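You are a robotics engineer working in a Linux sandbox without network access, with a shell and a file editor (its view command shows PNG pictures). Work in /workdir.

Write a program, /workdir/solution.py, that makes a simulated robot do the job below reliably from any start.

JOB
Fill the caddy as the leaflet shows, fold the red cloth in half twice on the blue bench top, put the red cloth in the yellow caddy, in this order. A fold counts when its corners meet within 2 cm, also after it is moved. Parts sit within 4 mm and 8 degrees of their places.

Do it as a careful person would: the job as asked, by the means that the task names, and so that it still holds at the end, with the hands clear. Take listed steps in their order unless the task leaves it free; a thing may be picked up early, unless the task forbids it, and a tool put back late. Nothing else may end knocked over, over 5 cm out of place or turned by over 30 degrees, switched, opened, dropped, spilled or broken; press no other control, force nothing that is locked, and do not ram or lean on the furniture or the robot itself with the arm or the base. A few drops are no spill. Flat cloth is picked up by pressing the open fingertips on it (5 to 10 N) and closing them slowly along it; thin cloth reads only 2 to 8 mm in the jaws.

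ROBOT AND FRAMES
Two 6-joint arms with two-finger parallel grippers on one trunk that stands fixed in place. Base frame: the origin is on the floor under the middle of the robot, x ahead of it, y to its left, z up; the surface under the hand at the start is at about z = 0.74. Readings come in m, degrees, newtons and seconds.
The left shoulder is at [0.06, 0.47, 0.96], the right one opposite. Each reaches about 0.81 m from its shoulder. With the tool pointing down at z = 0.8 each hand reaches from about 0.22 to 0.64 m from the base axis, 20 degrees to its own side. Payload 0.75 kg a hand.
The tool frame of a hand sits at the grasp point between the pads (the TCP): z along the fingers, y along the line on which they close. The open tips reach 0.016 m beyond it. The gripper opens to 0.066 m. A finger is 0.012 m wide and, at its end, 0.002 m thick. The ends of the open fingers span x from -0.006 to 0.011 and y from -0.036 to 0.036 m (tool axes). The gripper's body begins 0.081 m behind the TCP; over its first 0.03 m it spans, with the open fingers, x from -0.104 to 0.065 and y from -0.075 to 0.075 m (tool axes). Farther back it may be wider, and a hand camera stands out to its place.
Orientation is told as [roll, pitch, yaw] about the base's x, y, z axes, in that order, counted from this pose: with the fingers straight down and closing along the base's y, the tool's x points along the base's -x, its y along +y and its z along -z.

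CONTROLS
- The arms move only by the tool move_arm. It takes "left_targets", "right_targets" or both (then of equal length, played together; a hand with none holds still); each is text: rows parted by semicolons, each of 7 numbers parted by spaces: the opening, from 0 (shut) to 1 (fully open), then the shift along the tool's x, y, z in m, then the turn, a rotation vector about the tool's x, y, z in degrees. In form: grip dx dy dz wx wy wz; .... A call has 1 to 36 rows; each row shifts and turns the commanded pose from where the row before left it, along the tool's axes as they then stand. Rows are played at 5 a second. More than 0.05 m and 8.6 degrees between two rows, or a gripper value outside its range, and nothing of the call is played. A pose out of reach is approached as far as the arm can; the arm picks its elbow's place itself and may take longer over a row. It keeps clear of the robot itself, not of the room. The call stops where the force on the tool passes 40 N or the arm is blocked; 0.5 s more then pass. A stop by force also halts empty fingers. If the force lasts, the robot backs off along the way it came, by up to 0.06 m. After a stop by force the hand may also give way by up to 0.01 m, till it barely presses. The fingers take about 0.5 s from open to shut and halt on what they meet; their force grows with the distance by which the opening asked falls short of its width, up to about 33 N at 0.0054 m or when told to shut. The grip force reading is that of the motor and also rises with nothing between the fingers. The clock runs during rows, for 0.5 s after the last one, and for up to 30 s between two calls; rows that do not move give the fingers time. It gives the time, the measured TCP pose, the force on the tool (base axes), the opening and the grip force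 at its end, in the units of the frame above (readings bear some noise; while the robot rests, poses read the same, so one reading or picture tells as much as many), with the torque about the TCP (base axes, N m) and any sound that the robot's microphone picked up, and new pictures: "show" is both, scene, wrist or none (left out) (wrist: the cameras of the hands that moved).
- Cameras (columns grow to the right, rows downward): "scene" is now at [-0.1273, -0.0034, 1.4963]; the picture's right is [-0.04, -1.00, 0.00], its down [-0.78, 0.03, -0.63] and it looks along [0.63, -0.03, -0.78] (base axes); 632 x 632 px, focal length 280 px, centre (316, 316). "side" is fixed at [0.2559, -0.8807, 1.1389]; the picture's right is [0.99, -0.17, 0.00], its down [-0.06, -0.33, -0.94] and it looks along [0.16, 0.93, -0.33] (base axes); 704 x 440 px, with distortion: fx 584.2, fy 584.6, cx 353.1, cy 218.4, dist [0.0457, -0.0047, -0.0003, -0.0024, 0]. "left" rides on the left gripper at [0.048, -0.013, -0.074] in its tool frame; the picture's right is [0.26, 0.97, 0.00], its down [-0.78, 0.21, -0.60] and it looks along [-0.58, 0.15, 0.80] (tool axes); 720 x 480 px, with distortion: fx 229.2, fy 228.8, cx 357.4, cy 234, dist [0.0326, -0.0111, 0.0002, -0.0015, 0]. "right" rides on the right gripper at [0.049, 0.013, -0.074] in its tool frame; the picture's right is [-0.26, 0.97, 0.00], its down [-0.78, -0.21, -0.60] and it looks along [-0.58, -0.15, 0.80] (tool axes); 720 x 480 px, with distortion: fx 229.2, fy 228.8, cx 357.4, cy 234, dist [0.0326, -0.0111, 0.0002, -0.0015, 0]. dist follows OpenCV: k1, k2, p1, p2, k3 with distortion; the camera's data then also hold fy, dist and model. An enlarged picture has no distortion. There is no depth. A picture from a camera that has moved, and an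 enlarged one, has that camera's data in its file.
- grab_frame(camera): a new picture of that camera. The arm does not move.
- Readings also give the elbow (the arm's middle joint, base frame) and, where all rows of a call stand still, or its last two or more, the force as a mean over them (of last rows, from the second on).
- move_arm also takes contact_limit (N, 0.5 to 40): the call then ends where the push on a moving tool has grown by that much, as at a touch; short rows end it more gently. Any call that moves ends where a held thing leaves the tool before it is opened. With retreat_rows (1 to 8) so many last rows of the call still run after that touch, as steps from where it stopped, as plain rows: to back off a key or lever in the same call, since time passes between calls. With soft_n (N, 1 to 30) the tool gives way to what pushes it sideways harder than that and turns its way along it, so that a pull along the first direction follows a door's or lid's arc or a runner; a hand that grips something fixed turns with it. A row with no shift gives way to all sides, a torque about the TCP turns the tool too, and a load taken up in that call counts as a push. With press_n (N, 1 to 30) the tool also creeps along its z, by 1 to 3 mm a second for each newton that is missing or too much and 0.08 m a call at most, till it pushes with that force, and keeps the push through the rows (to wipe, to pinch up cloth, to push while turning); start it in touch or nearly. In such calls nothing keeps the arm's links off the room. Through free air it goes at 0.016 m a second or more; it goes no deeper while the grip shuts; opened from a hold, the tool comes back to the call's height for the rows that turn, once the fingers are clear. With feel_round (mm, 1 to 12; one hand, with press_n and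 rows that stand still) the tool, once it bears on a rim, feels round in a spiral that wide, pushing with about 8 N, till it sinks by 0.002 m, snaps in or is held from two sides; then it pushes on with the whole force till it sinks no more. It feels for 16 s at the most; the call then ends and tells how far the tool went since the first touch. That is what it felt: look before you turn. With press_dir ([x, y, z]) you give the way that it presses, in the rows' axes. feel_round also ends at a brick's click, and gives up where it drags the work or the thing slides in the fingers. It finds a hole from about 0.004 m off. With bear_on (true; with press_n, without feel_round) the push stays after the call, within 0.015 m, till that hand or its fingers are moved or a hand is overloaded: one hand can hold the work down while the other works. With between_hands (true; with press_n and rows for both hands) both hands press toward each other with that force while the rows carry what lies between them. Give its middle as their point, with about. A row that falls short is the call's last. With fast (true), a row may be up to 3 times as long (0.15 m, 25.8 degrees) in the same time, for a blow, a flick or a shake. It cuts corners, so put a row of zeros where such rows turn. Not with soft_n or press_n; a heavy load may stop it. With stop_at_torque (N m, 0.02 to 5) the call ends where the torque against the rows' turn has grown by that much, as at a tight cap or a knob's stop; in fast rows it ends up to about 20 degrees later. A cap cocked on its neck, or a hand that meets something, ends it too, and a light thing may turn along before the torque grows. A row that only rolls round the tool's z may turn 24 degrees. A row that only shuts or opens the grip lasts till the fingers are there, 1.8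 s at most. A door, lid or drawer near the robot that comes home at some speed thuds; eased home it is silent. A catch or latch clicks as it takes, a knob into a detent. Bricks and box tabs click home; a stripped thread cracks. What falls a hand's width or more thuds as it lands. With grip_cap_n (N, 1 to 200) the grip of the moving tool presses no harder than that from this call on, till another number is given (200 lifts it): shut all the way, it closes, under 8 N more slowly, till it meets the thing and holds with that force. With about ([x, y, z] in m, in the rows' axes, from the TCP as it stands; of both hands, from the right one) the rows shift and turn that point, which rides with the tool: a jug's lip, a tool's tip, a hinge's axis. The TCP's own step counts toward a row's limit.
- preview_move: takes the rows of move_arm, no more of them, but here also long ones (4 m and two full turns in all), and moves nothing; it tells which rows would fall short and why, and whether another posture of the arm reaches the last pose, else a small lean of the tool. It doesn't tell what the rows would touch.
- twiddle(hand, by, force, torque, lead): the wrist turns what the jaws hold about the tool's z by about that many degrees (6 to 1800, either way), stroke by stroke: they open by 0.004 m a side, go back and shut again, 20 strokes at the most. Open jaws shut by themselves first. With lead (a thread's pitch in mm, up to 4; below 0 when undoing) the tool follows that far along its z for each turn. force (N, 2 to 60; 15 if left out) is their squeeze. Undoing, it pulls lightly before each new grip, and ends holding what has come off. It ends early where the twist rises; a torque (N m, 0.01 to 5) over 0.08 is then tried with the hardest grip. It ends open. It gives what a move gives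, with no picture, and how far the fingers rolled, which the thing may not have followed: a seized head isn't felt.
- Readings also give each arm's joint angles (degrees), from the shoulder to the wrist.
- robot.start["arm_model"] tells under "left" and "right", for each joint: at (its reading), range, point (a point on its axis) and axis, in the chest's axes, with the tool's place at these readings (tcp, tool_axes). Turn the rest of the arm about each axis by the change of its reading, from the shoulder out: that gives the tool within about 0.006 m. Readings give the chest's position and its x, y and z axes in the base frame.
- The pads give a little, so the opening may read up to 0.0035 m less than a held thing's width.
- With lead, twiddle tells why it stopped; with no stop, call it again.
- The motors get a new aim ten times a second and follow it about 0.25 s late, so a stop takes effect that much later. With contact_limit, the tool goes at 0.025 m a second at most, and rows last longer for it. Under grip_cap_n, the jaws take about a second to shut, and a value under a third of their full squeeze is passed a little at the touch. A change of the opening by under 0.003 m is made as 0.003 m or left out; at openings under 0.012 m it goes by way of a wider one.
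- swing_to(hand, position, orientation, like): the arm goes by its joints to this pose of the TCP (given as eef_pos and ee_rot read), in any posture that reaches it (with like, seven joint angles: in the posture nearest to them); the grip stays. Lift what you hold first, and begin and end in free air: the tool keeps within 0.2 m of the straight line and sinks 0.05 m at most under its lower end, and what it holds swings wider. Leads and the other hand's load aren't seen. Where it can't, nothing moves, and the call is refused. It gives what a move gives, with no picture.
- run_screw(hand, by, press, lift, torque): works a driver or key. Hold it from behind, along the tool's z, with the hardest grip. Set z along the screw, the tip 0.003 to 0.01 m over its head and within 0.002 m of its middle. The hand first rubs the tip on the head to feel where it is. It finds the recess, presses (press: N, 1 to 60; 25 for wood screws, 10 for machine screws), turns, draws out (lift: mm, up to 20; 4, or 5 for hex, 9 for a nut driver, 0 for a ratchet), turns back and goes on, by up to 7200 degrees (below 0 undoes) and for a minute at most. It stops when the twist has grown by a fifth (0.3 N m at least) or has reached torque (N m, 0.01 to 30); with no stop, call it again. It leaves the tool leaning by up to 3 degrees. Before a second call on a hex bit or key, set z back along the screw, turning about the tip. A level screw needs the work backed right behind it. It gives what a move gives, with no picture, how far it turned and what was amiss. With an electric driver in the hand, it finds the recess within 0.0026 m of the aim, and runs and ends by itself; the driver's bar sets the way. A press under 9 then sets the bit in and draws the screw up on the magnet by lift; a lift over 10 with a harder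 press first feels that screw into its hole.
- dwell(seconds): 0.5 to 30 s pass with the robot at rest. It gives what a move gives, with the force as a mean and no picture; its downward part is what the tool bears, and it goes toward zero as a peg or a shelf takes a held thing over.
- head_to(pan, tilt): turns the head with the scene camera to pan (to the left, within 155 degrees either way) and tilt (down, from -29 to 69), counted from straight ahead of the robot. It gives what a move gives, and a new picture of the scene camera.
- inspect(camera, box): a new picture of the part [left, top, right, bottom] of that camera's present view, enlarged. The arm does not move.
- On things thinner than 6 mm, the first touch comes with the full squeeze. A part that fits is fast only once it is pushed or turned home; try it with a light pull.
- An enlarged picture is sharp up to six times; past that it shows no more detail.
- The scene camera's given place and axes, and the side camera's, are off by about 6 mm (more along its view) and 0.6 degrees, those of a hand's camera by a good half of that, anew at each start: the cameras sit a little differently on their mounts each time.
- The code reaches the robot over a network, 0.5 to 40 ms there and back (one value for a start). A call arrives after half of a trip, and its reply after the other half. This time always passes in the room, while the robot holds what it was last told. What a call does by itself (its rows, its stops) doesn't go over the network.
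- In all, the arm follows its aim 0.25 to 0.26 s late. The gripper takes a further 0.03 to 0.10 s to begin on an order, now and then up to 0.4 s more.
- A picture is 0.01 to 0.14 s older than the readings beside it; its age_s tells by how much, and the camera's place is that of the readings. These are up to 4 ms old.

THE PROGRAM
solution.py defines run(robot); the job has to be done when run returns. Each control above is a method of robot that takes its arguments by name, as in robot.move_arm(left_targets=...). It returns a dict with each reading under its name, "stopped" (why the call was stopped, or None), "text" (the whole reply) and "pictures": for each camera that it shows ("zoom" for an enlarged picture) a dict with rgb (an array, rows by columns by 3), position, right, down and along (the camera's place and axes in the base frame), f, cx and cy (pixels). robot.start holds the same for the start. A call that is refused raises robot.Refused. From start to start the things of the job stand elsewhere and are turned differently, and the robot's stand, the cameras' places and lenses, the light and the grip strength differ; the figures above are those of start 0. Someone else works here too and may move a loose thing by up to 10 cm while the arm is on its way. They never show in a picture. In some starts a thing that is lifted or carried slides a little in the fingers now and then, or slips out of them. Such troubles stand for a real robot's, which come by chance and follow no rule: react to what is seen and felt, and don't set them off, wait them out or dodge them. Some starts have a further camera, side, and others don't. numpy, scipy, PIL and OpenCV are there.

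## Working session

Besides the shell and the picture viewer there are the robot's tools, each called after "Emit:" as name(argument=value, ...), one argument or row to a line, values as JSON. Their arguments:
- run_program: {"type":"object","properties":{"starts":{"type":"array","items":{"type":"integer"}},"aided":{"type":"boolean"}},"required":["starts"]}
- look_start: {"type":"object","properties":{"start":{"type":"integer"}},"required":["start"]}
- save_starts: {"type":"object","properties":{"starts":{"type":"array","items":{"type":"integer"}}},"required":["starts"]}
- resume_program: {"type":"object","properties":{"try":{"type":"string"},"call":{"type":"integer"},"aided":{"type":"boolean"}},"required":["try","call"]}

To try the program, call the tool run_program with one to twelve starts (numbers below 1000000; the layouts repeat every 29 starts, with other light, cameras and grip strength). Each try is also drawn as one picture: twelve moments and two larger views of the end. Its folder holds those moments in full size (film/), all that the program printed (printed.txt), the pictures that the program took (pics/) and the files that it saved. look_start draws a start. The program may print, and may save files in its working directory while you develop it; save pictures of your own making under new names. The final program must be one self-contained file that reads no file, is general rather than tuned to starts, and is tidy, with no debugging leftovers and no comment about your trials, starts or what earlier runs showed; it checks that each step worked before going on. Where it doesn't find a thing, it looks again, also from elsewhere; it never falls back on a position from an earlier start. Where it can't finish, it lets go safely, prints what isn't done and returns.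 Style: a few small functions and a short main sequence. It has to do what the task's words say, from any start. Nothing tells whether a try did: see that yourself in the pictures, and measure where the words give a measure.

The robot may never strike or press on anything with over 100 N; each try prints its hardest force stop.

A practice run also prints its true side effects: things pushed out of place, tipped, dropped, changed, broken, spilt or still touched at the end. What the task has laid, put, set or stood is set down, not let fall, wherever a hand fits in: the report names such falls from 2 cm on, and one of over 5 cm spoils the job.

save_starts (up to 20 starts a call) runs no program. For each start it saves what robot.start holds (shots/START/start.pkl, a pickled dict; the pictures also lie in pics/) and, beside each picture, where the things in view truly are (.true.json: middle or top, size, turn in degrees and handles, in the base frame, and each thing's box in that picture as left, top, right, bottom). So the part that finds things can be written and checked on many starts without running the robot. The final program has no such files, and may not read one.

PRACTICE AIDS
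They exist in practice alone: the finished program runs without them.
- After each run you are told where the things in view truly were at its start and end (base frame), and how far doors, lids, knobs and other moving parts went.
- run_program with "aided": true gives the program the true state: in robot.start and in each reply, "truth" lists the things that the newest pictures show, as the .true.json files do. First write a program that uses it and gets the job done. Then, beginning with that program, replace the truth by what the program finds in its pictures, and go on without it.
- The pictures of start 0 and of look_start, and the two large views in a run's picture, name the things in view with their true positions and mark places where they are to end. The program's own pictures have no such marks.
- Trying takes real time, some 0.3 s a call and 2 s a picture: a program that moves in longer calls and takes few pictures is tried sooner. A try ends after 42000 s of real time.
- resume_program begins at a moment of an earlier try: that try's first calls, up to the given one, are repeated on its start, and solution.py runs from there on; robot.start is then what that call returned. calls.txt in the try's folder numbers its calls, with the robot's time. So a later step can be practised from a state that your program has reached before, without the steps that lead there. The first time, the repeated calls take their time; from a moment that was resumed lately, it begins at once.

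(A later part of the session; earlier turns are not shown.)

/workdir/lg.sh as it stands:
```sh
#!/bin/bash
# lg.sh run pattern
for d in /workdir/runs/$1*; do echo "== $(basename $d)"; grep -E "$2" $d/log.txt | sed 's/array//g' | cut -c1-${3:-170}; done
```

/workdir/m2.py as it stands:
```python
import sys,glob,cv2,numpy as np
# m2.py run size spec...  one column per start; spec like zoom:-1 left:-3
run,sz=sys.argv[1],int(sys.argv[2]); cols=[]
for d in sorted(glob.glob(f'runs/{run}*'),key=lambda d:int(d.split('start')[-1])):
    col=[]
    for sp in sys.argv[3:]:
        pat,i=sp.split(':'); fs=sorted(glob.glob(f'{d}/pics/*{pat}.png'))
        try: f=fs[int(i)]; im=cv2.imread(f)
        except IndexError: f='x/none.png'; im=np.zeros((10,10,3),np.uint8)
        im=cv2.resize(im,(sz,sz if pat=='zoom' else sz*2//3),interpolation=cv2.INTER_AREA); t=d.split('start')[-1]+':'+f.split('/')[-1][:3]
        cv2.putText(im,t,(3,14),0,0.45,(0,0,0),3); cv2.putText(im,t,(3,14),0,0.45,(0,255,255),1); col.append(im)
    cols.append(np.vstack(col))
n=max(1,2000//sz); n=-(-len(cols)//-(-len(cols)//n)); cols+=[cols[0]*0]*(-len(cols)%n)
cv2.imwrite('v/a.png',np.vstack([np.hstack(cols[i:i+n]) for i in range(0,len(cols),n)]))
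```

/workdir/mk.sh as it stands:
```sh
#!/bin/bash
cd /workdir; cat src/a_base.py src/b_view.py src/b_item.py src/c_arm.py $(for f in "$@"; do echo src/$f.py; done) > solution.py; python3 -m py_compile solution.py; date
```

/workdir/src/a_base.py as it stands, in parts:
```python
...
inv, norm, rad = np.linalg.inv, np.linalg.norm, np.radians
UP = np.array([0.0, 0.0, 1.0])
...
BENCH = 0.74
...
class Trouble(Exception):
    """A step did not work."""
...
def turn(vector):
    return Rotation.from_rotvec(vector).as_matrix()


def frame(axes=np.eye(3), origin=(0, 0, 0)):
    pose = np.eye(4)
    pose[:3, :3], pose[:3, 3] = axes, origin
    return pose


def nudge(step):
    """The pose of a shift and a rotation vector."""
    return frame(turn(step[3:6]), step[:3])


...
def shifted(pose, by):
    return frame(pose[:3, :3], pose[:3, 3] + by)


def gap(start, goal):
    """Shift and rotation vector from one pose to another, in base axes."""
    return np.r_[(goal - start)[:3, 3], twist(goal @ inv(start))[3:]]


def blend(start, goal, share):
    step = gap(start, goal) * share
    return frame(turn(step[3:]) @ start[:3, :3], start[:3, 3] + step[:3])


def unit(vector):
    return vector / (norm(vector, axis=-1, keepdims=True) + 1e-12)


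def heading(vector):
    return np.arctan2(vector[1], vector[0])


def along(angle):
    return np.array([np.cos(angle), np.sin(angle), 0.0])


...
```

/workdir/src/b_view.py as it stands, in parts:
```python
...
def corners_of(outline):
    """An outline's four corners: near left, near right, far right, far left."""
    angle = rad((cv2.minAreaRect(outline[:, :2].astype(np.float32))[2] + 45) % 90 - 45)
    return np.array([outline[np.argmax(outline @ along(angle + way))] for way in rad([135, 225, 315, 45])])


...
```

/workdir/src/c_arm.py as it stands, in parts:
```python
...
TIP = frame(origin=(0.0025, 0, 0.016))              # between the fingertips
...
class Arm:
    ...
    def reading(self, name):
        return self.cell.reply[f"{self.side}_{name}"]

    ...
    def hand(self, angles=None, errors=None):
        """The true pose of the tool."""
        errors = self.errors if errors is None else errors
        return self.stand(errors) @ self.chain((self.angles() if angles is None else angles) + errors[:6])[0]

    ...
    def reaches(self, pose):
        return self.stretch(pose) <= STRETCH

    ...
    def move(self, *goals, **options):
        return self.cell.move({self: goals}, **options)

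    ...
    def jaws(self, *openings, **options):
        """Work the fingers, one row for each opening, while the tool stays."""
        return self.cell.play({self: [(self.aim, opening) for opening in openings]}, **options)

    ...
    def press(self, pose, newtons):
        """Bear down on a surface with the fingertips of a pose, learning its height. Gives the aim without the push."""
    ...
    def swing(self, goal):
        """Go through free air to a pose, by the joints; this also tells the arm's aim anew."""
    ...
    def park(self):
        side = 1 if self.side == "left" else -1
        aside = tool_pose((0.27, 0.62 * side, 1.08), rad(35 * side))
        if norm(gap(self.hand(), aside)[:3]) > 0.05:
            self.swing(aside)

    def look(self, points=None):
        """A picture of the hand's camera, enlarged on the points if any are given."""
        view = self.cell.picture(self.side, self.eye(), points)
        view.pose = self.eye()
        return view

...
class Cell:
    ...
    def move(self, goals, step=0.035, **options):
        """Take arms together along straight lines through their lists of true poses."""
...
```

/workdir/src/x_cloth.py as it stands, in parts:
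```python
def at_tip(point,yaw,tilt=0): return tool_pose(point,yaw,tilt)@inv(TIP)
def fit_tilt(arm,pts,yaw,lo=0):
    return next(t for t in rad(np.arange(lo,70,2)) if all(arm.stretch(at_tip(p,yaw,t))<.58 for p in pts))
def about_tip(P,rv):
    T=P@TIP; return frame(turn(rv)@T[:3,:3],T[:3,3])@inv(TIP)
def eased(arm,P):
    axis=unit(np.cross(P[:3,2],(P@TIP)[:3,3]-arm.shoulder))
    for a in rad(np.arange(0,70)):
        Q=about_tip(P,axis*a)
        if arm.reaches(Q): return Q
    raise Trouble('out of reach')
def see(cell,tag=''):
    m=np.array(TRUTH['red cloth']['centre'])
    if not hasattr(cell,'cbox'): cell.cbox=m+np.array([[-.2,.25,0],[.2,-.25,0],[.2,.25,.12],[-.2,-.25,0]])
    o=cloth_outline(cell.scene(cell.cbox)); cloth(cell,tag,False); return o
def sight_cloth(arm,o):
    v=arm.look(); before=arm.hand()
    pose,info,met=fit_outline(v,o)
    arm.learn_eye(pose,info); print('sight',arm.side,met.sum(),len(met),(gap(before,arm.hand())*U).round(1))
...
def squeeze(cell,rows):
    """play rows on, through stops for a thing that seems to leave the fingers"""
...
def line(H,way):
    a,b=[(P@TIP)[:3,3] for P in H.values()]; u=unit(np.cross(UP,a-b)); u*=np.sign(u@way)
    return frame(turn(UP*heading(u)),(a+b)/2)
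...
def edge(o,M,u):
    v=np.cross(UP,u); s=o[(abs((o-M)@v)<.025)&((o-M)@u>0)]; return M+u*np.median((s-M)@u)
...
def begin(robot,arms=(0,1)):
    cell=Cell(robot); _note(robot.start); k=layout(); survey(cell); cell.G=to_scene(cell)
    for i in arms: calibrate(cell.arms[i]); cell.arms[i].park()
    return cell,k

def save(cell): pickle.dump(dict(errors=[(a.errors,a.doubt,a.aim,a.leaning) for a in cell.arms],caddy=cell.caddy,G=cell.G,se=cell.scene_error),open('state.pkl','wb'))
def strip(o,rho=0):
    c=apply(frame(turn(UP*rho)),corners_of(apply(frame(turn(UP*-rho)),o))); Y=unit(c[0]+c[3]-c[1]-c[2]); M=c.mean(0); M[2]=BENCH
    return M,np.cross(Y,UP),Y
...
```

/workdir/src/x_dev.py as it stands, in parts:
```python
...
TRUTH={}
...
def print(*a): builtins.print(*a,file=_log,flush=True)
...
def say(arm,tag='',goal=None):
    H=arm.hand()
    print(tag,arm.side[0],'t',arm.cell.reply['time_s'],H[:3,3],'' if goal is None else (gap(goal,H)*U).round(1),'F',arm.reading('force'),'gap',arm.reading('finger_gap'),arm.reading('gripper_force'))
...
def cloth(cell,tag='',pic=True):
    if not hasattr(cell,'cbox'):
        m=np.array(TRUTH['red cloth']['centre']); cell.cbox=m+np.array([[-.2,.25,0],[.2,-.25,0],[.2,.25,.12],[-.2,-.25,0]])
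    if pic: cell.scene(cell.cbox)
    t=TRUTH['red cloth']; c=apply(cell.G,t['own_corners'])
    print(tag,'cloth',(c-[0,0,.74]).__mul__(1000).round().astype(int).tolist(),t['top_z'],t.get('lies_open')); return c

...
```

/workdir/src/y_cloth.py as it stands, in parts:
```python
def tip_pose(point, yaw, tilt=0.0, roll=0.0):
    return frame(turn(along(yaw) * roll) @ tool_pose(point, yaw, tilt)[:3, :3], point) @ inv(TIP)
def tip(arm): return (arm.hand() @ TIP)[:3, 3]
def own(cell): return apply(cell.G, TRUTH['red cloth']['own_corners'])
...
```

Emit:
run_program(
  starts=[12,22],
  aided=true,
)

```text
start 12: the program ran to its end; ended at 421 s after 313 calls; force stops 0; side effects: none; picture: runs/031_start12/film.png
truly, at the start (base frame, m): red capped bottle middle [0.269, -0.446, 0.782], turned -63.0 degrees; green capped bottle middle [0.274, -0.356, 0.782], turned -107.0 degrees; blue capped bottle middle [0.263, -0.554, 0.782], turned -49.0 degrees; purple capped bottle middle [0.42, -0.227, 0.782], turned 9.0 degrees; small spirit bottle middle [0.35, -0.222, 0.785], turned 122.0 degrees; thermometer case middle [0.643, -0.229, 0.807], turned -94.0 degrees; black labelling marker middle [0.646, -0.181, 0.807], turned -94.0 degrees; red cloth middle [0.415, 0.072, 0.741], its own corners [[0.259, 0.269, 0.741], [0.263, -0.113, 0.742], [0.562, -0.119, 0.741], [0.558, 0.263, 0.741]], 100% lying open; blue bench top top [0.56, -0.095, 0.74], turned -90.0 degrees; yellow caddy top [0.467, -0.477, 0.745], turned 75.0 degrees; yellow caddy middle [0.474, -0.45, 0.757], turned 75.0 degrees; leaflet middle [0.682, 0.089, 0.873], turned -89.0 degrees; pen stand middle [0.645, -0.205, 0.755], turned -94.0 degrees
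truly, at the end (base frame, m): red capped bottle middle [0.269, -0.446, 0.782], turned -63.0 degrees; green capped bottle middle [0.274, -0.356, 0.782], turned -107.0 degrees; blue capped bottle middle [0.263, -0.554, 0.782], turned -49.0 degrees; purple capped bottle middle [0.42, -0.227, 0.782], turned 9.0 degrees; small spirit bottle middle [0.35, -0.222, 0.785], turned 122.0 degrees; thermometer case middle [0.643, -0.229, 0.807], turned -94.0 degrees; black labelling marker middle [0.646, -0.181, 0.807], turned -94.0 degrees; red cloth middle [0.449, 0.055, 0.743], its own corners [[0.309, 0.247, 0.743], [0.34, -0.131, 0.742], [0.531, -0.141, 0.741], [0.585, 0.23, 0.741]], 83% lying open; blue bench top top [0.56, -0.095, 0.74], turned -90.0 degrees; yellow caddy top [0.467, -0.477, 0.745], turned 75.0 degrees; yellow caddy middle [0.474, -0.45, 0.757], turned 75.0 degrees

start 22: the program ran to its end; ended at 413 s after 314 calls; force stops 0; side effects: none; picture: runs/031_start22/film.png
truly, at the start (base frame, m): red capped bottle middle [0.297, -0.306, 0.782], turned -107.0 degrees; green capped bottle middle [0.274, -0.135, 0.782], turned -90.0 degrees; blue capped bottle middle [0.319, -0.209, 0.782], turned -173.0 degrees; purple capped bottle middle [0.34, -0.522, 0.782], turned 178.0 degrees; small spirit bottle middle [0.29, -0.4, 0.785], turned 161.0 degrees; thermometer case middle [0.663, -0.127, 0.807], turned -81.0 degrees; black labelling marker middle [0.655, -0.08, 0.807], turned -81.0 degrees; red cloth middle [0.388, 0.114, 0.741], its own corners [[0.209, 0.29, 0.741], [0.261, -0.089, 0.742], [0.558, -0.057, 0.741], [0.506, 0.321, 0.741]], 100% lying open; blue bench top top [0.56, 0.005, 0.74], turned -90.0 degrees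; yellow caddy top [0.554, -0.321, 0.745], turned 172.0 degrees; yellow caddy middle [0.526, -0.317, 0.757], turned 172.0 degrees; pen stand middle [0.659, -0.104, 0.755], turned -81.0 degrees; leaflet middle [0.727, 0.201, 0.873], turned -99.0 degrees
truly, at the end (base frame, m): red capped bottle middle [0.297, -0.306, 0.782], turned -107.0 degrees; green capped bottle middle [0.274, -0.135, 0.782], turned -90.0 degrees; blue capped bottle middle [0.319, -0.209, 0.782], turned -173.0 degrees; purple capped bottle middle [0.34, -0.522, 0.782], turned 178.0 degrees; small spirit bottle middle [0.29, -0.4, 0.785], turned 161.0 degrees; thermometer case middle [0.663, -0.127, 0.807], turned -81.0 degrees; black labelling marker middle [0.655, -0.08, 0.807], turned -81.0 degrees; red cloth middle [0.428, 0.094, 0.742], its own corners [[0.246, 0.258, 0.741], [0.316, -0.088, 0.742], [0.581, -0.081, 0.741], [0.54, 0.298, 0.741]], 95% lying open; blue bench top top [0.56, 0.005, 0.74], turned -90.0 degrees; yellow caddy top [0.554, -0.321, 0.745], turned 172.0 degrees
```

```bash
cd /workdir && ./lg.sh 031 'TRIAL|Error|Trouble' 110
```

```text
== 031_start12
TRIAL l 0.22 6 (0.0, 19.0) 0.0 19.1 top 0.743 tilt 10
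TRIAL l 0.3 6 (0.0044, 5.9) 0.0 18.8 top 0.743 tilt 10
TRIAL l 0.38 6 (0.0019, 0.1) 0.0 18.8 top 0.743 tilt 10
TRIAL l 0.46 6 (0.007, 6.1) 0.0 18.4 top 0.742 tilt 10
TRIAL l 0.3 10 (0.0041, 8.6) 0.0004 0.0 top 0.743 tilt 10
TRIAL l 0.38 10 (0.0067, 8.4) 0.0 18.9 top 0.744 tilt 10
TRIAL l 0.3 3 (0.0, 2.9) 0.0 0.0 top 0.745 tilt 10
TRIAL l 0.38 3 (0.0007, 0.7) 0.0004 0.0 top 0.748 tilt 10
TRIAL l 0.22 6 (0.0007, 0.1) 0.0 19.0 top 0.758 tilt 10
TRIAL l 0.3 6 (0.0019, 4.8) 0.0 0.1 top 0.758 tilt 10
TRIAL l 0.38 6 (0.0, 18.5) 0.0 18.6 top 0.762 tilt 10
TRIAL l 0.46 6 (0.0044, 4.1) 0.0019 23.9 top 0.792 tilt 10
TRIAL r 0.22 6 (0.0, 19.0) 0.0 18.7 top 0.761 tilt 10
TRIAL r 0.3 6 (0.0019, 6.0) 0.0 0.0 top 0.761 tilt 10
TRIAL r 0.38 6 (0.0052, 5.3) 0.0019 24.2 top 0.789 tilt 10
TRIAL r 0.46 6 (0.0, 19.3) 0.0 18.8 top 0.76 tilt 10
TRIAL r 0.3 10 (0.003, 8.4) 0.0 0.0 top 0.76 tilt 10
TRIAL r 0.38 10 (0.0022, 24.2) 0.0022 24.1 top 0.797 tilt 10
TRIAL r 0.3 3 (0.0007, 1.4) 0.0004 0.0 top 0.773 tilt 10
TRIAL r 0.38 3 (0.0, 19.4) 0.0 18.9 top 0.776 tilt 10
TRIAL r 0.22 6 (0.0, 18.8) 0.0 19.1 top 0.778 tilt 10
TRIAL r 0.3 6 (0.0, 5.0) 0.0 1.7 top 0.772 tilt 10
TRIAL r 0.38 6 (0.0, 18.6) 0.0 18.8 top 0.771 tilt 10
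TRIAL r 0.46 6 (0.0085, 10.7) 0.0019 23.7 top 0.802 tilt 10
== 031_start22
TRIAL l 0.22 6 (0.0, 23.4) 0.0 23.6 top 0.743 tilt 10
TRIAL l 0.3 6 (0.0, 4.2) 0.0 3.0 top 0.743 tilt 10
TRIAL l 0.38 6 (0.0, 7.1) 0.0 2.4 top 0.743 tilt 10
TRIAL l 0.46 6 (0.0037, 3.2) 0.0 23.3 top 0.753 tilt 10
TRIAL l 0.3 10 (0.0, 23.3) 0.0 23.6 top 0.749 tilt 10
TRIAL l 0.38 10 (0.0019, 30.1) 0.0019 30.1 top 0.791 tilt 10
TRIAL l 0.3 3 (0.0, 5.6) 0.0 1.2 top 0.756 tilt 10
TRIAL l 0.38 3 (0.0018, 30.4) 0.0017 29.5 top 0.791 tilt 10
TRIAL l 0.22 6 (0.0, 13.3) 0.0 13.5 top 0.763 tilt 10
TRIAL l 0.3 6 (0.0007, 4.7) 0.0 0.0 top 0.754 tilt 10
TRIAL l 0.38 6 (0.0, 23.3) 0.0 23.3 top 0.752 tilt 10
TRIAL l 0.46 6 (0.0063, 5.1) 0.0 21.3 top 0.752 tilt 10
TRIAL r 0.22 6 (0.0, 23.6) 0.0 23.2 top 0.752 tilt 10
TRIAL r 0.3 6 (0.0022, 19.7) 0.0018 19.1 top 0.794 tilt 10
TRIAL r 0.38 6 (0.0047, 4.9) 0.0 23.5 top 0.754 tilt 10
TRIAL r 0.46 6 (0.0042, 4.6) 0.0 23.7 top 0.76 tilt 10
TRIAL r 0.3 10 (0.0013, 4.7) 0.0 0.1 top 0.759 tilt 10
TRIAL r 0.38 10 (0.0039, 5.8) 0.0 23.4 top 0.76 tilt 10
TRIAL r 0.3 3 (0.0, 23.5) 0.0 23.5 top 0.76 tilt 10
TRIAL r 0.38 3 (0.0045, 4.4) 0.0016 30.2 top 0.793 tilt 10
TRIAL r 0.22 6 (0.0048, 5.8) 0.0 23.4 top 0.775 tilt 10
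TRIAL r 0.3 6 (0.0005, 5.3) 0.0 0.2 top 0.777 tilt 10
TRIAL r 0.38 6 (0.0036, 6.3) 0.0 23.3 top 0.772 tilt 10
TRIAL r 0.46 6 (0.0019, 29.8) 0.0019 30.1 top 0.787 tilt 10
```

```bash
cd /workdir && for r in 027_start22 029_start22 027_start21; do echo "== $r"; sed -n 9,24p runs/$r/log.txt | cut -c1-210; done; grep -h STOP runs/031_*/log.txt | cut -c1-200 | head -8; grep -c STOP runs/031_*/log.txt
```

```text
== 027_start22
 cloth [[224, 290, 1], [274, -89, 2], [572, -58, 1], [521, 320, 1]] 0.743 1.0
sight left 102 168 [ 1.6 -1.2 -2.6  0.6 -0.4  0.1]
sight right 118 168 [ 0.7 -0.6 -0.4  0.   0.2  0. ]
press r t 37.2 [ 0.415 -0.059  0.758] [-2.9  0.9  0.3  0.1 -0.8  0.1] F [3.8, 4.1, 16.3] gap 0.0457 0.0
press l t 41.9 [0.376 0.281 0.758] [-0.7 -0.9  0.4 -0.2 -0.1  0.1] F [4.2, -2.7, 19.4] gap 0.046 0.1
shut l t 49.4 [0.375 0.281 0.758] [-1.6 -1.5  0.6 -0.  -0.3 -0.2] F [2.0, -2.9, 17.1] gap 0.002 30.3
shut r t 49.4 [ 0.411 -0.058  0.757] [-6.5  2.2  0.2 -0.1 -0.7  0.7] F [-1.5, 1.4, 16.6] gap 0.0008 0.5
STOP 52.1 stopped in row 4 (right hand): the held thing left the tool; the commanded pose is now the measured one
^^^^^^^^^^^^^^^^^^^^^^^^^^^^^^^^^^^^^^^^^^^^^^^^^
  File "solution.py", line 816, in go
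    def go(*ps): cell.move({a:[p[a] for p in ps] for a in H},step=.02)
                 ~~~~~~~~~^^^^^^^^^^^^^^^^^^^^^^^^^^^^^^^^^^^^^^^^^^^^
  File "solution.py", line 694, in move
    return self.play({arm: [(aim, arm.grip) for aim in arm.aims(path)] for arm, path in paths.items()}, **options)
           ~~~~~~~~~^^^^^^^^^^^^^^^^^^^^^^^^^^^^^^^^^^^^^^^^^^^^^^^^^^^^^^^^^^^^^^^^^^^^^^^^^^^^^^^^^^^^^^^^^^^^^^
  File "solution.py", line 683, in play
== 029_start22
 cloth [[224, 290, 1], [274, -89, 2], [571, -58, 1], [521, 320, 1]] 0.743 1.0
sight left 101 168 [ 1.4 -2.6 -2.5  0.3 -0.2  0. ]
sight right 120 168 [ 0.1 -0.5 -0.3 -0.   0.2  0.1]
press r t 38.7 [ 0.413 -0.059  0.757] [-3.3  1.4  0.3  0.  -0.4 -0. ] F [3.1, 2.6, 15.1] gap 0.0458 0.0
press l t 47.3 [0.382 0.284 0.757] [ 0.8  1.1  0.2 -0.1 -0.4 -0. ] F [1.2, -2.7, 13.2] gap 0.046 0.1
shut l t 55.2 [0.382 0.284 0.757] [ 0.9  1.4  0.1 -0.  -0.5 -0.1] F [1.4, -3.0, 15.3] gap 0.0067 4.7
shut r t 55.2 [ 0.411 -0.058  0.758] [-5.5  2.4  0.5 -0.  -0.3  0.5] F [1.3, 3.3, 15.7] gap 0.0078 5.8
STOP 57.7 stopped in row 3 (right hand): the held thing left the tool; the commanded pose is now the measured one
^^^^^^^^^^^^^^^^^^^^^^^^^^^^^^^^^^^^^^^^^^^^^^^^^
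  File "solution.py", line 827, in go
    def go(*ps): cell.move({a:[p[a] for p in ps] for a in H},step=.02)
                 ~~~~~~~~~^^^^^^^^^^^^^^^^^^^^^^^^^^^^^^^^^^^^^^^^^^^^
  File "solution.py", line 697, in move
    return self.play({arm: [(aim, arm.grip) for aim in arm.aims(path)] for arm, path in paths.items()}, **options)
           ~~~~~~~~~^^^^^^^^^^^^^^^^^^^^^^^^^^^^^^^^^^^^^^^^^^^^^^^^^^^^^^^^^^^^^^^^^^^^^^^^^^^^^^^^^^^^^^^^^^^^^^
  File "solution.py", line 686, in play
== 027_start21
 cloth [[213, 262, 1], [242, -119, 2], [541, -105, 1], [512, 275, 1]] 0.743 1.0
sight left 111 170 [-0.8 -1.8 -1.9  0.4 -0.1  0.1]
sight right 117 170 [-5.6  3.7  0.5 -0.1  0.1  0.1]
press r t 38.4 [ 0.386 -0.103  0.757] [-1.1 -3.3 -0.3 -0.3 -0.3  0.2] F [6.2, 4.9, 14.7] gap 0.0458 0.0
press l t 47.9 [0.367 0.243 0.758] [ 1.2 -0.1  0.5 -0.2 -0.4  0. ] F [1.7, -1.8, 11.9] gap 0.0458 0.0
STOP 51.1 stopped in row 5 (left hand): the held thing left the tool; the commanded pose is now the measured one
shut l t 52.3 [0.365 0.243 0.757] [-0.1 -0.9  0.2 -0.4 -0.3 -0.2] F [6.7, -7.8, 7.9] gap 0.0019 27.0
shut r t 52.3 [ 0.385 -0.102  0.757] [-2.5 -2.7 -0.  -0.3 -0.6  0.7] F [-1.6, 0.6, 5.7] gap 0.0022 29.1
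1up cloth [[505, 349, 56], [496, -30, 67], [514, -37, 68], [513, 339, 53]] 0.951 0.16
[0.0019, 0.0019]
1done cloth [[505, -152, 1], [429, -485, 6], [439, -504, 6], [524, -176, 1]] 0.798 0.38
Traceback (most recent call last):
  File "solution.py", line 759, in run
    try: f(robot)
         ~^^^^^^^
  File "solution.py", line 980, in run
STOP 60.8 stopped in row 2 (left hand): the held thing left the tool; the commanded pose is now the measured one
STOP 95.9 stopped in row 2 (left hand): the held thing left the tool; the commanded pose is now the measured one
STOP 113.0 stopped in row 2 (left hand): the held thing left the tool; the commanded pose is now the measured one
STOP 131.8 stopped in row 2 (left hand): the held thing left the tool; the commanded pose is now the measured one
STOP 148.6 stopped in row 2 (left hand): the held thing left the tool; the commanded pose is now the measured one
STOP 165.2 stopped in row 2 (left hand): the held thing left the tool; the commanded pose is now the measured one
STOP 199.6 stopped in row 2 (left hand): the held thing left the tool; the commanded pose is now the measured one
STOP 266.8 stopped in row 2 (right hand): the held thing left the tool; the commanded pose is now the measured one
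runs/031_start12/log.txt:12
runs/031_start22/log.txt:17
```

```bash
cd /workdir && cat > src/z_cloth.py <<'E'
def hover(arm,P,o):
    arm.swing(eased(arm,shifted(P,UP*.13))); arm.jaws(1)
    if o is not None: sight_cloth(arm,o)
def nip(arm,P,op,n=9,drift=np.zeros(3),tries=1):
    cell=arm.cell
    for t in range(tries):
        arm.jaws(op); light=arm.press(P,n); aim=arm.aim; say(arm,'press',P)
        ops=np.r_[np.linspace(op,.2,int((op-.2)/.11)+1)[1:],0,0]
        squeeze(cell,{arm:[(shifted(aim,drift*(1-x/op)),x) for x in ops]}); g=arm.reading('finger_gap'),arm.reading('gripper_force')
        squeeze(cell,{arm:[(shifted(light,drift),0)]*2}); print('NIP',arm.side[0],g,arm.reading('finger_gap'),arm.reading('gripper_force'),(gap(shifted(P,drift),arm.hand())*U).round(1))
        if arm.reading('finger_gap')>.0012: return shifted(P,drift)
        arm.move(shifted(P,drift+UP*.02))
    raise Trouble('no cloth')
def hang_and_lay(cell,H,way,goal,depth,pull,tag,roll=15,comb=.04,low=.008,extra=.03,opn=.45):
    F=line(H,way)
    rel={a:shifted(inv(F)@P,np.array([0,1,0])*np.sign((inv(F)@P@TIP)[1,3])*pull/2) for a,P in H.items()}
    hang=depth-.023; drag=hang+extra
    def at(G,x,z,roll=0,s=1): return {a:eased(a,G@nudge([x,0,z,0,rad(roll),0])@blend(inv(F)@H[a],rel[a],s)) for a in H}
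    def go(*ps): cell.move({a:[p[a] for p in ps] for a in H},step=.02)
    top=goal@frame(origin=(-drag,0,0))
    go(at(F,0,.02,0,.3),at(F,0,depth/2),at(blend(F,top,.1),0,depth),*[at(blend(F,top,s),0,depth+.02) for s in (.25,.5,.75,1)])
    cloth(cell,tag+'up'); print('gaps',[a.reading('finger_gap') for a in H],'sep',norm(tip(cell.left)-tip(cell.right)).round(3),norm(((H[cell.left]-H[cell.right])@TIP)[:3,3]).round(3))
    for a in H: a.look()
    go(*[at(goal,-drag*(1-s),h,roll*s) for s,h in ((0,hang+.005),(.25,hang-.02),(.45,hang*.68),(.65,hang*.44),(.85,hang*.2),(1,low))])
    for a in H: a.look()
    squeeze(cell,{a:[(a.aim,.25),(a.aim,opn)] for a in H})
    go(at(goal,comb,low+.004,roll),at(goal,comb+.005,.04,roll),at(goal,comb,.13,roll))
    for a in H: a.park()
    o=see(cell,tag+'done'); return o
def first(cell,mid,rho,op=.7,inset=.008,n=9,off=0,**k):
    L,R=cell.arms; o=see(cell); c=corners_of(o); c[:,2]=BENCH+.001
    X=unit(c[3]+c[2]-c[0]-c[1]); hx=heading(X)
    A=(c[1]+c[2])/2; B=(c[0]+c[3])/2; Y=unit(B-A); M=(A+B)/2-X*off; A=edge(o,M,-Y)+Y*inset; B=edge(o,M,Y)-Y*inset
    H={L:at_tip(B,hx-np.pi/2,fit_tilt(L,[B],hx-np.pi/2,6)),R:at_tip(A,hx+np.pi/2,fit_tilt(R,[A],hx+np.pi/2,6))}
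    for a in H: hover(a,H[a],o)
    for a in H: nip(a,H[a],op,n,tries=2)
    o=hang_and_lay(cell,H,X,frame(turn(UP*rho),np.r_[mid,BENCH+.001]+along(rho)*.052),.15,tag='1',**k)
    c=own(cell); X=along(rho); Y=np.cross(UP,X)
    print('FOLD1 dx',round((c[3]-c[0])@X*1e3),round((c[2]-c[1])@X*1e3),'dy',round((c[3]-c[0])@Y*1e3),round((c[2]-c[1])@Y*1e3),'top',TRUTH['red cloth']['top_z'],TRUTH['red cloth']['lies_open'])
    return o
def second(cell,o,rho,goal,op=.7,inset=.006,opR=.6,out=30,pull=.006,**k):
    L,R=cell.arms; M,X,Y=strip(o,rho)
    c=own(cell); print('mid err',round((M-c.mean(0))@Y*1e3,1),'yaw err',np.degrees(heading(Y)-heading(c[0]+c[3]-c[1]-c[2])).round(1))
    E=edge(o,M,X); half=opR*.033; g=E+X*(.006-half); g[2]=BENCH+.002
    yaw=heading(Y); tilt=next(t for t in rad(np.arange(0,45,1)) if R.reaches(tip_pose(g,yaw,t)) and R.reaches(tip_pose(g-X*half,yaw,t)))
    print('tiltR',np.degrees(tilt),g)
    P=tip_pose(g+UP*.008*np.sin(tilt),yaw,tilt,rad(1)); hover(R,P,o); P=nip(R,P,opR,7,-X*half); R.look()
    PR=eased(R,shifted(about_tip(P,Y*rad(out)),UP*.008)); R.move(PR,step=.02); say(R,'out',PR)
    o2=see(cell,'held'); B=edge(o2,M,-X)+X*inset; print('margin',((edge(o2,M,-X)-edge(o,M,-X))@X*1e3).round(1)); B[2]=BENCH+.001
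    P=tip_pose(B,heading(-X),rad(-5)); hover(L,P,o); P=nip(L,P,op,9); L.look()
    o=hang_and_lay(cell,{L:P,R:shifted(PR,-UP*.008)},-Y,goal,.19,pull,'2',**k)
    rel(cell,'2'); return o
E
cat > src/e21.py <<'E'
@guarded
def run(robot):
    cell,k=begin(robot); L,R=cell.arms; rho=rad(-22)
    kw={12:dict(inset=.008,pull=.02),16:dict(inset=.008,pull=.02),22:dict(inset=.008,pull=.02),21:dict(inset=.008,pull=.008),23:dict(inset=.019,pull=.02),28:dict(inset=.019,pull=.02)}[k]; print(kw)
    o=first(cell,(.385,.16),rho,**kw); save(cell)
    o=second(cell,o,rho,frame(turn(UP*rad(-100)),(.39,0,BENCH+.001)),roll=5,low=.012)
E
./mk.sh x_dev x_cloth y_cloth z_cloth e21
```

```text
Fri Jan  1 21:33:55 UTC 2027
```

Emit:
run_program(
  starts=[12,16,22,21,23,28],
  aided=true,
)

```text
start 12: the program ran to its end; ended at 71 s after 52 calls; force stops 0; side effects: tap cloth is still touched; picture: runs/032_start12/film.png
truly, at the start (base frame, m): red capped bottle middle [0.269, -0.446, 0.782], turned -63.0 degrees; green capped bottle middle [0.274, -0.356, 0.782], turned -107.0 degrees; blue capped bottle middle [0.263, -0.554, 0.782], turned -49.0 degrees; purple capped bottle middle [0.42, -0.227, 0.782], turned 9.0 degrees; small spirit bottle middle [0.35, -0.222, 0.785], turned 122.0 degrees; thermometer case middle [0.643, -0.229, 0.807], turned -94.0 degrees; black labelling marker middle [0.646, -0.181, 0.807], turned -94.0 degrees; red cloth middle [0.415, 0.072, 0.741], its own corners [[0.259, 0.269, 0.741], [0.263, -0.113, 0.742], [0.562, -0.119, 0.741], [0.558, 0.263, 0.741]], 100% lying open; blue bench top top [0.56, -0.095, 0.74], turned -90.0 degrees; yellow caddy top [0.467, -0.477, 0.745], turned 75.0 degrees; yellow caddy middle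 [0.474, -0.45, 0.757], turned 75.0 degrees; leaflet middle [0.682, 0.089, 0.873], turned -89.0 degrees; pen stand middle [0.645, -0.205, 0.755], turned -94.0 degrees
truly, at the end (base frame, m): red capped bottle middle [0.269, -0.446, 0.782], turned -63.0 degrees; green capped bottle middle [0.274, -0.356, 0.782], turned -107.0 degrees; blue capped bottle middle [0.263, -0.554, 0.782], turned -49.0 degrees; purple capped bottle middle [0.42, -0.227, 0.782], turned 9.0 degrees; small spirit bottle middle [0.35, -0.222, 0.785], turned 122.0 degrees; thermometer case middle [0.643, -0.229, 0.807], turned -94.0 degrees; black labelling marker middle [0.646, -0.181, 0.807], turned -94.0 degrees; red cloth middle [0.309, 0.226, 0.768], its own corners [[0.377, 0.41, 0.741], [0.216, 0.079, 0.741], [0.223, 0.06, 0.741], [0.362, 0.384, 0.741]], 27% lying open; blue bench top top [0.56, -0.095, 0.74], turned -90.0 degrees; yellow caddy top [0.467, -0.477, 0.745], turned 75.0 degrees; leaflet middle [0.682, 0.089, 0.873], turned -89.0 degrees

start 16: the program ran to its end; ended at 61 s after 52 calls; force stops 0; side effects: tap cloth is still touched; picture: runs/032_start16/film.png
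truly, at the start (base frame, m): red capped bottle middle [0.245, -0.377, 0.782], turned -179.0 degrees; green capped bottle middle [0.29, -0.186, 0.782], turned -55.0 degrees; blue capped bottle middle [0.268, -0.467, 0.782], turned 67.0 degrees; purple capped bottle middle [0.285, -0.256, 0.782], turned -70.0 degrees; small spirit bottle middle [0.296, -0.33, 0.785], turned 51.0 degrees; thermometer case middle [0.594, -0.124, 0.807], turned -88.0 degrees; black labelling marker middle [0.593, -0.076, 0.807], turned -88.0 degrees; red cloth middle [0.383, 0.118, 0.741], its own corners [[0.239, 0.324, 0.741], [0.221, -0.058, 0.742], [0.518, -0.081, 0.741], [0.537, 0.3, 0.741]], 100% lying open; blue bench top top [0.56, 0.005, 0.74], turned -90.0 degrees; yellow caddy top [0.521, -0.32, 0.745], turned -121.0 degrees; yellow caddy middle [0.507, -0.344, 0.757], turned -121.0 degrees; pen stand middle [0.593, -0.1, 0.755], turned -88.0 degrees; leaflet middle [0.765, 0.106, 0.873], turned -94.0 degrees
truly, at the end (base frame, m): red capped bottle middle [0.245, -0.377, 0.782], turned -179.0 degrees; green capped bottle middle [0.29, -0.186, 0.782], turned -55.0 degrees; blue capped bottle middle [0.268, -0.467, 0.782], turned 67.0 degrees; purple capped bottle middle [0.285, -0.256, 0.782], turned -70.0 degrees; small spirit bottle middle [0.296, -0.33, 0.785], turned 51.0 degrees; thermometer case middle [0.594, -0.124, 0.807], turned -88.0 degrees; black labelling marker middle [0.593, -0.076, 0.807], turned -88.0 degrees; red cloth middle [0.384, 0.134, 0.741], its own corners [[0.273, 0.346, 0.741], [0.221, -0.034, 0.742], [0.518, -0.063, 0.741], [0.502, 0.312, 0.741]], 96% lying open; blue bench top top [0.56, 0.005, 0.74], turned -90.0 degrees; yellow caddy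 top [0.521, -0.32, 0.745], turned -121.0 degrees; pen stand middle [0.593, -0.1, 0.755], turned -88.0 degrees; yellow caddy middle [0.507, -0.344, 0.757], turned -121.0 degrees; leaflet middle [0.765, 0.106, 0.873], turned -94.0 degrees

start 22: the program ran to its end; ended at 66 s after 52 calls; force stops 0; side effects: tap cloth is still touched; picture: runs/032_start22/film.png
truly, at the start (base frame, m): red capped bottle middle [0.297, -0.306, 0.782], turned -107.0 degrees; green capped bottle middle [0.274, -0.135, 0.782], turned -90.0 degrees; blue capped bottle middle [0.319, -0.209, 0.782], turned -173.0 degrees; purple capped bottle middle [0.34, -0.522, 0.782], turned 178.0 degrees; small spirit bottle middle [0.29, -0.4, 0.785], turned 161.0 degrees; thermometer case middle [0.663, -0.127, 0.807], turned -81.0 degrees; black labelling marker middle [0.655, -0.08, 0.807], turned -81.0 degrees; red cloth middle [0.388, 0.114, 0.741], its own corners [[0.209, 0.29, 0.741], [0.261, -0.089, 0.742], [0.558, -0.057, 0.741], [0.506, 0.321, 0.741]], 100% lying open; blue bench top top [0.56, 0.005, 0.74], turned -90.0 degrees; yellow caddy top [0.554, -0.321, 0.745], turned 172.0 degrees; yellow caddy middle [0.526, -0.317, 0.757], turned 172.0 degrees; pen stand middle [0.659, -0.104, 0.755], turned -81.0 degrees; leaflet middle [0.727, 0.201, 0.873], turned -99.0 degrees
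truly, at the end (base frame, m): red capped bottle middle [0.297, -0.306, 0.782], turned -107.0 degrees; green capped bottle middle [0.274, -0.135, 0.782], turned -90.0 degrees; blue capped bottle middle [0.319, -0.209, 0.782], turned -173.0 degrees; purple capped bottle middle [0.34, -0.522, 0.782], turned 178.0 degrees; small spirit bottle middle [0.29, -0.4, 0.785], turned 161.0 degrees; thermometer case middle [0.663, -0.127, 0.807], turned -81.0 degrees; black labelling marker middle [0.655, -0.08, 0.807], turned -81.0 degrees; red cloth middle [0.379, 0.126, 0.742], its own corners [[0.235, 0.317, 0.741], [0.247, -0.063, 0.742], [0.533, -0.05, 0.741], [0.465, 0.323, 0.741]], 93% lying open; blue bench top top [0.56, 0.005, 0.74], turned -90.0 degrees; yellow caddy top [0.554, -0.321, 0.745], turned 172.0 degrees; pen stand middle [0.659, -0.104, 0.755], turned -81.0 degrees; yellow caddy middle [0.526, -0.317, 0.757], turned 172.0 degrees; leaflet middle [0.727, 0.201, 0.873], turned -99.0 degrees

start 21: the program ran to its end; ended at 69 s after 57 calls; force stops 0; side effects: tap cloth is still touched; picture: runs/032_start21/film.png
truly, at the start (base frame, m): red capped bottle middle [0.276, -0.443, 0.782], turned 178.0 degrees; green capped bottle middle [0.284, -0.244, 0.782], turned 101.0 degrees; blue capped bottle middle [0.326, -0.587, 0.782], turned 141.0 degrees; purple capped bottle middle [0.334, -0.172, 0.782], turned 89.0 degrees; small spirit bottle middle [0.439, -0.173, 0.785], turned -179.0 degrees; thermometer case middle [0.614, -0.236, 0.807], turned -87.0 degrees; black labelling marker middle [0.612, -0.188, 0.807], turned -87.0 degrees; red cloth middle [0.377, 0.079, 0.741], its own corners [[0.209, 0.266, 0.741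], [0.237, -0.115, 0.742], [0.536, -0.102, 0.741], [0.508, 0.278, 0.741]], 100% lying open; blue bench top top [0.56, -0.045, 0.74], turned -90.0 degrees; yellow caddy top [0.447, -0.434, 0.745], turned 91.0 degrees; yellow caddy middle [0.447, -0.406, 0.757], turned 91.0 degrees; pen stand middle [0.613, -0.212, 0.755], turned -87.0 degrees
truly, at the end (base frame, m): red capped bottle middle [0.276, -0.443, 0.782], turned 178.0 degrees; green capped bottle middle [0.284, -0.244, 0.782], turned 101.0 degrees; blue capped bottle middle [0.326, -0.587, 0.782], turned 141.0 degrees; purple capped bottle middle [0.334, -0.172, 0.782], turned 89.0 degrees; small spirit bottle middle [0.439, -0.173, 0.785], turned -179.0 degrees; thermometer case middle [0.614, -0.236, 0.807], turned -87.0 degrees; black labelling marker middle [0.612, -0.188, 0.807], turned -87.0 degrees; red cloth middle [0.378, 0.099, 0.742], its own corners [[0.237, 0.29, 0.741], [0.239, -0.093, 0.742], [0.537, -0.078, 0.741], [0.483, 0.3, 0.741]], 97% lying open; blue bench top top [0.56, -0.045, 0.74], turned -90.0 degrees; yellow caddy top [0.447, -0.434, 0.745], turned 91.0 degrees; pen stand middle [0.613, -0.212, 0.755], turned -87.0 degrees; yellow caddy middle [0.447, -0.406, 0.757], turned 91.0 degrees; leaflet middle [0.719, 0.143, 0.873], turned -103.0 degrees

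start 23: the program ran to its end; ended at 77 s after 61 calls; force stops 0; side effects: none; picture: runs/032_start23/film.png
truly, at the start (base frame, m): red capped bottle middle [0.268, -0.536, 0.782], turned 158.0 degrees; green capped bottle middle [0.476, -0.12, 0.782], turned 154.0 degrees; blue capped bottle middle [0.276, -0.342, 0.782], turned -62.0 degrees; purple capped bottle middle [0.237, -0.421, 0.782], turned -87.0 degrees; small spirit bottle middle [0.385, -0.136, 0.785], turned 146.0 degrees; thermometer case middle [0.615, -0.082, 0.807], turned -71.0 degrees; black labelling marker middle [0.599, -0.037, 0.807], turned -71.0 degrees; red cloth middle [0.385, 0.134, 0.741], its own corners [[0.227, 0.329, 0.741], [0.236, -0.053, 0.742], [0.534, -0.055, 0.741], [0.526, 0.327, 0.741]], 100% lying open; blue bench top top [0.56, 0.005, 0.74], turned -90.0 degrees; yellow caddy top [0.453, -0.36, 0.745], turned 12.0 degrees; pen stand middle [0.607, -0.06, 0.755], turned -71.0 degrees; yellow caddy middle [0.48, -0.354, 0.757], turned 12.0 degrees; leaflet middle [0.773, 0.085, 0.873], turned -90.0 degrees
truly, at the end (base frame, m): red capped bottle middle [0.268, -0.536, 0.782], turned 158.0 degrees; green capped bottle middle [0.476, -0.121, 0.782], turned 154.0 degrees; blue capped bottle middle [0.276, -0.342, 0.782], turned -62.0 degrees; purple capped bottle middle [0.237, -0.421, 0.782], turned -87.0 degrees; small spirit bottle middle [0.385, -0.136, 0.785], turned 146.0 degrees; thermometer case middle [0.615, -0.082, 0.807], turned -71.0 degrees; black labelling marker middle [0.599, -0.037, 0.807], turned -71.0 degrees; red cloth middle [0.369, 0.16, 0.742], its own corners [[0.378, 0.372, 0.744], [0.238, 0.016, 0.744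], [0.241, 0.003, 0.741], [0.377, 0.354, 0.741]], 54% lying open; blue bench top top [0.56, 0.005, 0.74], turned -90.0 degrees; yellow caddy top [0.453, -0.36, 0.745], turned 12.0 degrees

start 28: the program ran to its end; ended at 75 s after 59 calls; force stops 0; side effects: none; picture: runs/032_start28/film.png
truly, at the start (base frame, m): red capped bottle middle [0.336, -0.406, 0.782], turned -97.0 degrees; green capped bottle middle [0.446, -0.541, 0.782], turned -136.0 degrees; blue capped bottle middle [0.352, -0.308, 0.782], turned -153.0 degrees; purple capped bottle middle [0.453, -0.121, 0.782], turned -34.0 degrees; small spirit bottle middle [0.337, -0.247, 0.785], turned 89.0 degrees; thermometer case middle [0.589, -0.17, 0.807], turned -99.0 degrees; black labelling marker middle [0.596, -0.122, 0.807], turned -99.0 degrees; red cloth middle [0.419, 0.154, 0.741], its own corners [[0.247, 0.337, 0.741], [0.284, -0.044, 0.742], [0.582, -0.024, 0.741], [0.545, 0.356, 0.741]], 100% lying open; blue bench top top [0.56, 0.005, 0.74], turned -90.0 degrees; yellow caddy top [0.593, -0.339, 0.745], turned -178.0 degrees; pen stand middle [0.593, -0.146, 0.755], turned -99.0 degrees; yellow caddy middle [0.565, -0.34, 0.757], turned -178.0 degrees; leaflet middle [0.758, 0.078, 0.873], turned -88.0 degrees
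truly, at the end (base frame, m): red capped bottle middle [0.336, -0.406, 0.782], turned -97.0 degrees; green capped bottle middle [0.446, -0.541, 0.782], turned -136.0 degrees; blue capped bottle middle [0.352, -0.308, 0.782], turned -153.0 degrees; purple capped bottle middle [0.453, -0.121, 0.782], turned -34.0 degrees; small spirit bottle middle [0.337, -0.247, 0.785], turned 89.0 degrees; thermometer case middle [0.589, -0.17, 0.807], turned -99.0 degrees; black labelling marker middle [0.596, -0.122, 0.807], turned -99.0 degrees; red cloth middle [0.391, 0.191, 0.742], its own corners [[0.405, 0.402, 0.743], [0.255, 0.05, 0.744], [0.258, 0.038, 0.741], [0.404, 0.389, 0.741]], 54% lying open; blue bench top top [0.56, 0.005, 0.74], turned -90.0 degrees; yellow caddy top [0.593, -0.339, 0.745], turned -178.0 degrees
```

```bash
cd /workdir && ./lg.sh 032 'NIP|STOP|FOLD1|gaps|Trouble|Error|1up|mid err|inset' 150;  python3 m2.py 032 330 zoom:-1
```

```text
== 032_start12
{'inset': 0.008, 'pull': 0.02}
NIP l (0.0063, 6.6) 0.0022 24.1 [ 3.5 -1.3  1.  -0.  -0.4  0.1]
NIP r (0.003, 5.3) 0.0022 4.5 [-2.8 -2.   0.7 -0.1  0.1  0.2]
1up cloth [[357, 401, 41], [228, 45, 37], [225, 29, 44], [356, 381, 38]] 0.925 0.09
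gaps [0.0022, 0.0019] sep 0.38 0.366
STOP 70.7 stopped in row 5 (right hand): the held thing left the tool; the commanded pose is now the measured one
    raise Trouble(reply["stopped"])
<run_path>.Trouble: stopped in row 5 (right hand): the held thing left the tool; the commanded pose is now the measured one
== 032_start16
{'inset': 0.008, 'pull': 0.02}
NIP l (0.0059, 16.2) 0.0018 28.0 [ 1.7 -1.6  0.6 -0.3 -0.9 -0. ]
NIP r (0.0, 21.9) 0.0 21.6 [ 2.3  0.2 -0.1 -0.  -0.1  0.3]
NIP r (0.0, 19.7) 0.0 19.9 [-2.9 -1.7 -0.3 -0.2  0.1  0.2]
    raise Trouble('no cloth')
<run_path>.Trouble: no cloth
== 032_start21
{'inset': 0.008, 'pull': 0.008}
STOP 38.4 stopped in row 3 (left hand): the held thing left the tool; the commanded pose is now the measured one
NIP l (0.0038, 6.4) 0.0019 32.4 [-0.   0.2  1.   0.  -0.  -0.4]
NIP r (0.0, 25.8) 0.0 25.9 [-0.1  1.4 -0.3 -0.3  0.1  0.3]
NIP r (0.0, 26.0) 0.0 26.0 [-0.4  1.7  0.1  0.2  0.1  0.5]
    raise Trouble('no cloth')
<run_path>.Trouble: no cloth
== 032_start22
{'inset': 0.008, 'pull': 0.02}
STOP 38.5 stopped in row 3 (left hand): the held thing left the tool; the commanded pose is now the measured one
NIP l (0.0063, 12.7) 0.0016 30.0 [ 0.6  0.8  0.4 -0.1  0.1  0.3]
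NIP r (0.0, 20.8) 0.0 20.6 [-2.3 -2.3  0.1 -0.2  0.2  0.1]
NIP r (0.0, 23.0) 0.0 23.8 [ 0.2  3.   0.6  0.1 -0.3  0.5]
    raise Trouble('no cloth')
<run_path>.Trouble: no cloth
== 032_start23
{'inset': 0.019, 'pull': 0.02}
STOP 39.2 stopped in row 4 (left hand): the held thing left the tool; the commanded pose is now the measured one
NIP l (0.0054, 3.8) 0.0053 3.9 [ 1.  -0.4  0.8 -0.5 -0.4 -0.3]
NIP r (0.0026, 23.4) 0.0026 22.7 [ 2.7  4.2  2.6  1.  -0.5 -0.1]
1up cloth [[358, 382, 42], [219, 32, 46], [219, 17, 47], [360, 358, 39]] 0.931 0.09
gaps [0.0026, 0.0026] sep 0.36 0.347
FOLD1 dx 6 8 dy -17 -11 top 0.757 0.54
mid err 5.1 yaw err 0.3
== 032_start28
{'inset': 0.019, 'pull': 0.02}
NIP l (0.0026, 21.7) 0.0026 22.4 [-0.8  0.9  0.4 -0.2  0.  -0.3]
NIP r (0.0037, 6.9) 0.0027 5.0 [-1.1  1.   0.2  0.  -0.1  0.6]
1up cloth [[371, 394, 42], [227, 41, 40], [226, 29, 45], [381, 377, 39]] 0.929 0.09
gaps [0.0024, 0.0027] sep 0.36 0.343
FOLD1 dx 4 7 dy -12 -10 top 0.758 0.54
mid err -0.1 yaw err 0.5
```

View /workdir/v/a.png

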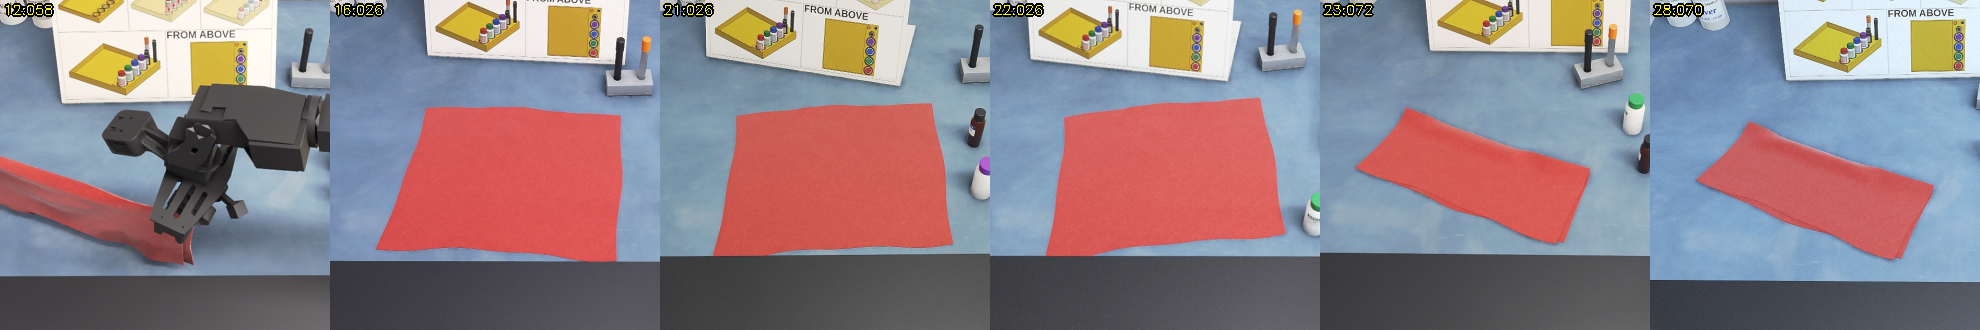

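```bash
cd /workdir && tail -8 runs/032_start23/log.txt | cut -c1-200; sed -n 30,48p runs/032_start23/calls.txt | tr '\n' ';'; grep -n -E 'press|NIP|STOP|TEXT' runs/032_start23/log.txt | cut -c1-250
cat > solution.py <<'E'
def run(robot):
    def show(t,r): print(t,r['time_s'],r['left_finger_gap'],r['left_gripper_force'],r.get('stopped'))
    show('start',robot.start)
    for i in range(3): show('dwell',robot.dwell(seconds=.5))
    show('0',robot.move_arm(left_targets='0 0 0 0 0 0 0'))
    show('0',robot.move_arm(left_targets='0 0 0 0 0 0 0'))
    show('cap',robot.move_arm(left_targets='0 0 0 0 0 0 0',grip_cap_n=25))
    show('cap',robot.move_arm(left_targets='0 0 0 0 0 0 0',grip_cap_n=200))
    show('up',robot.move_arm(left_targets='0 0 0 -0.005 0 0 0'))
    show('up',robot.move_arm(left_targets='0 0 0 -0.005 0 0 0'))
    show('up',robot.move_arm(left_targets='0 0 0 -0.01 0 0 0'))
E
```

```text
         ~^^^^^^^
  File "solution.py", line 1047, in run
    o=second(cell,o,rho,frame(turn(UP*rad(-100)),(.39,0,BENCH+.001)),roll=5,low=.012)
  File "solution.py", line 1034, in second
    yaw=heading(Y); tilt=next(t for t in rad(np.arange(0,45,1)) if R.reaches(tip_pose(g,yaw,t)) and R.reaches(tip_pose(g-X*half,yaw,t)))
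                         ~~~~^^^^^^^^^^^^^^^^^^^^^^^^^^^^^^^^^^^^^^^^^^^^^^^^^^^^^^^^^^^^^^^^^^^^^^^^^^^^^^^^^^^^^^^^^^^^^^^^^^^^^^^^^^^
StopIteration

30 32.4 s move_arm;31 33.7 s move_arm;32 34.4 s move_arm;33 35.6 s move_arm;34 36.9 s move_arm;35 39.2 s move_arm;36 45.2 s move_arm;37 46.1 s move_arm;38 47.0 s move_arm;39 48.4 s move_arm;40 49.1 s move_arm;41 50.5 s move_arm;42 51.8 s move_arm;43 52.5 s move_arm;44 53.3 s move_arm;45 54.0 s move_arm;46 55.1 s move_arm;47 56.5 s move_arm;48 59.0 s move_arm;13:press l t 36.9 [0.395 0.318 0.758] [ 0.1 -0.3  0.5 -0.4 -0.2 -0.3] F [3.6, -3.6, 23.9] gap 0.0461 0.0
14:STOP 39.2 stopped in row 4 (left hand): the held thing left the tool; the commanded pose is now the measured one
15:NIP l (0.0054, 3.8) 0.0053 3.9 [ 1.  -0.4  0.8 -0.5 -0.4 -0.3]
16:press r t 56.5 [ 0.402 -0.026  0.757] [ 2.8  1.5  0.3  0.6 -0.6 -0.2] F [5.8, 7.9, 17.5] gap 0.0461 0.0
17:NIP r (0.0026, 23.4) 0.0026 22.7 [ 2.7  4.2  2.6  1.  -0.5 -0.1]
```

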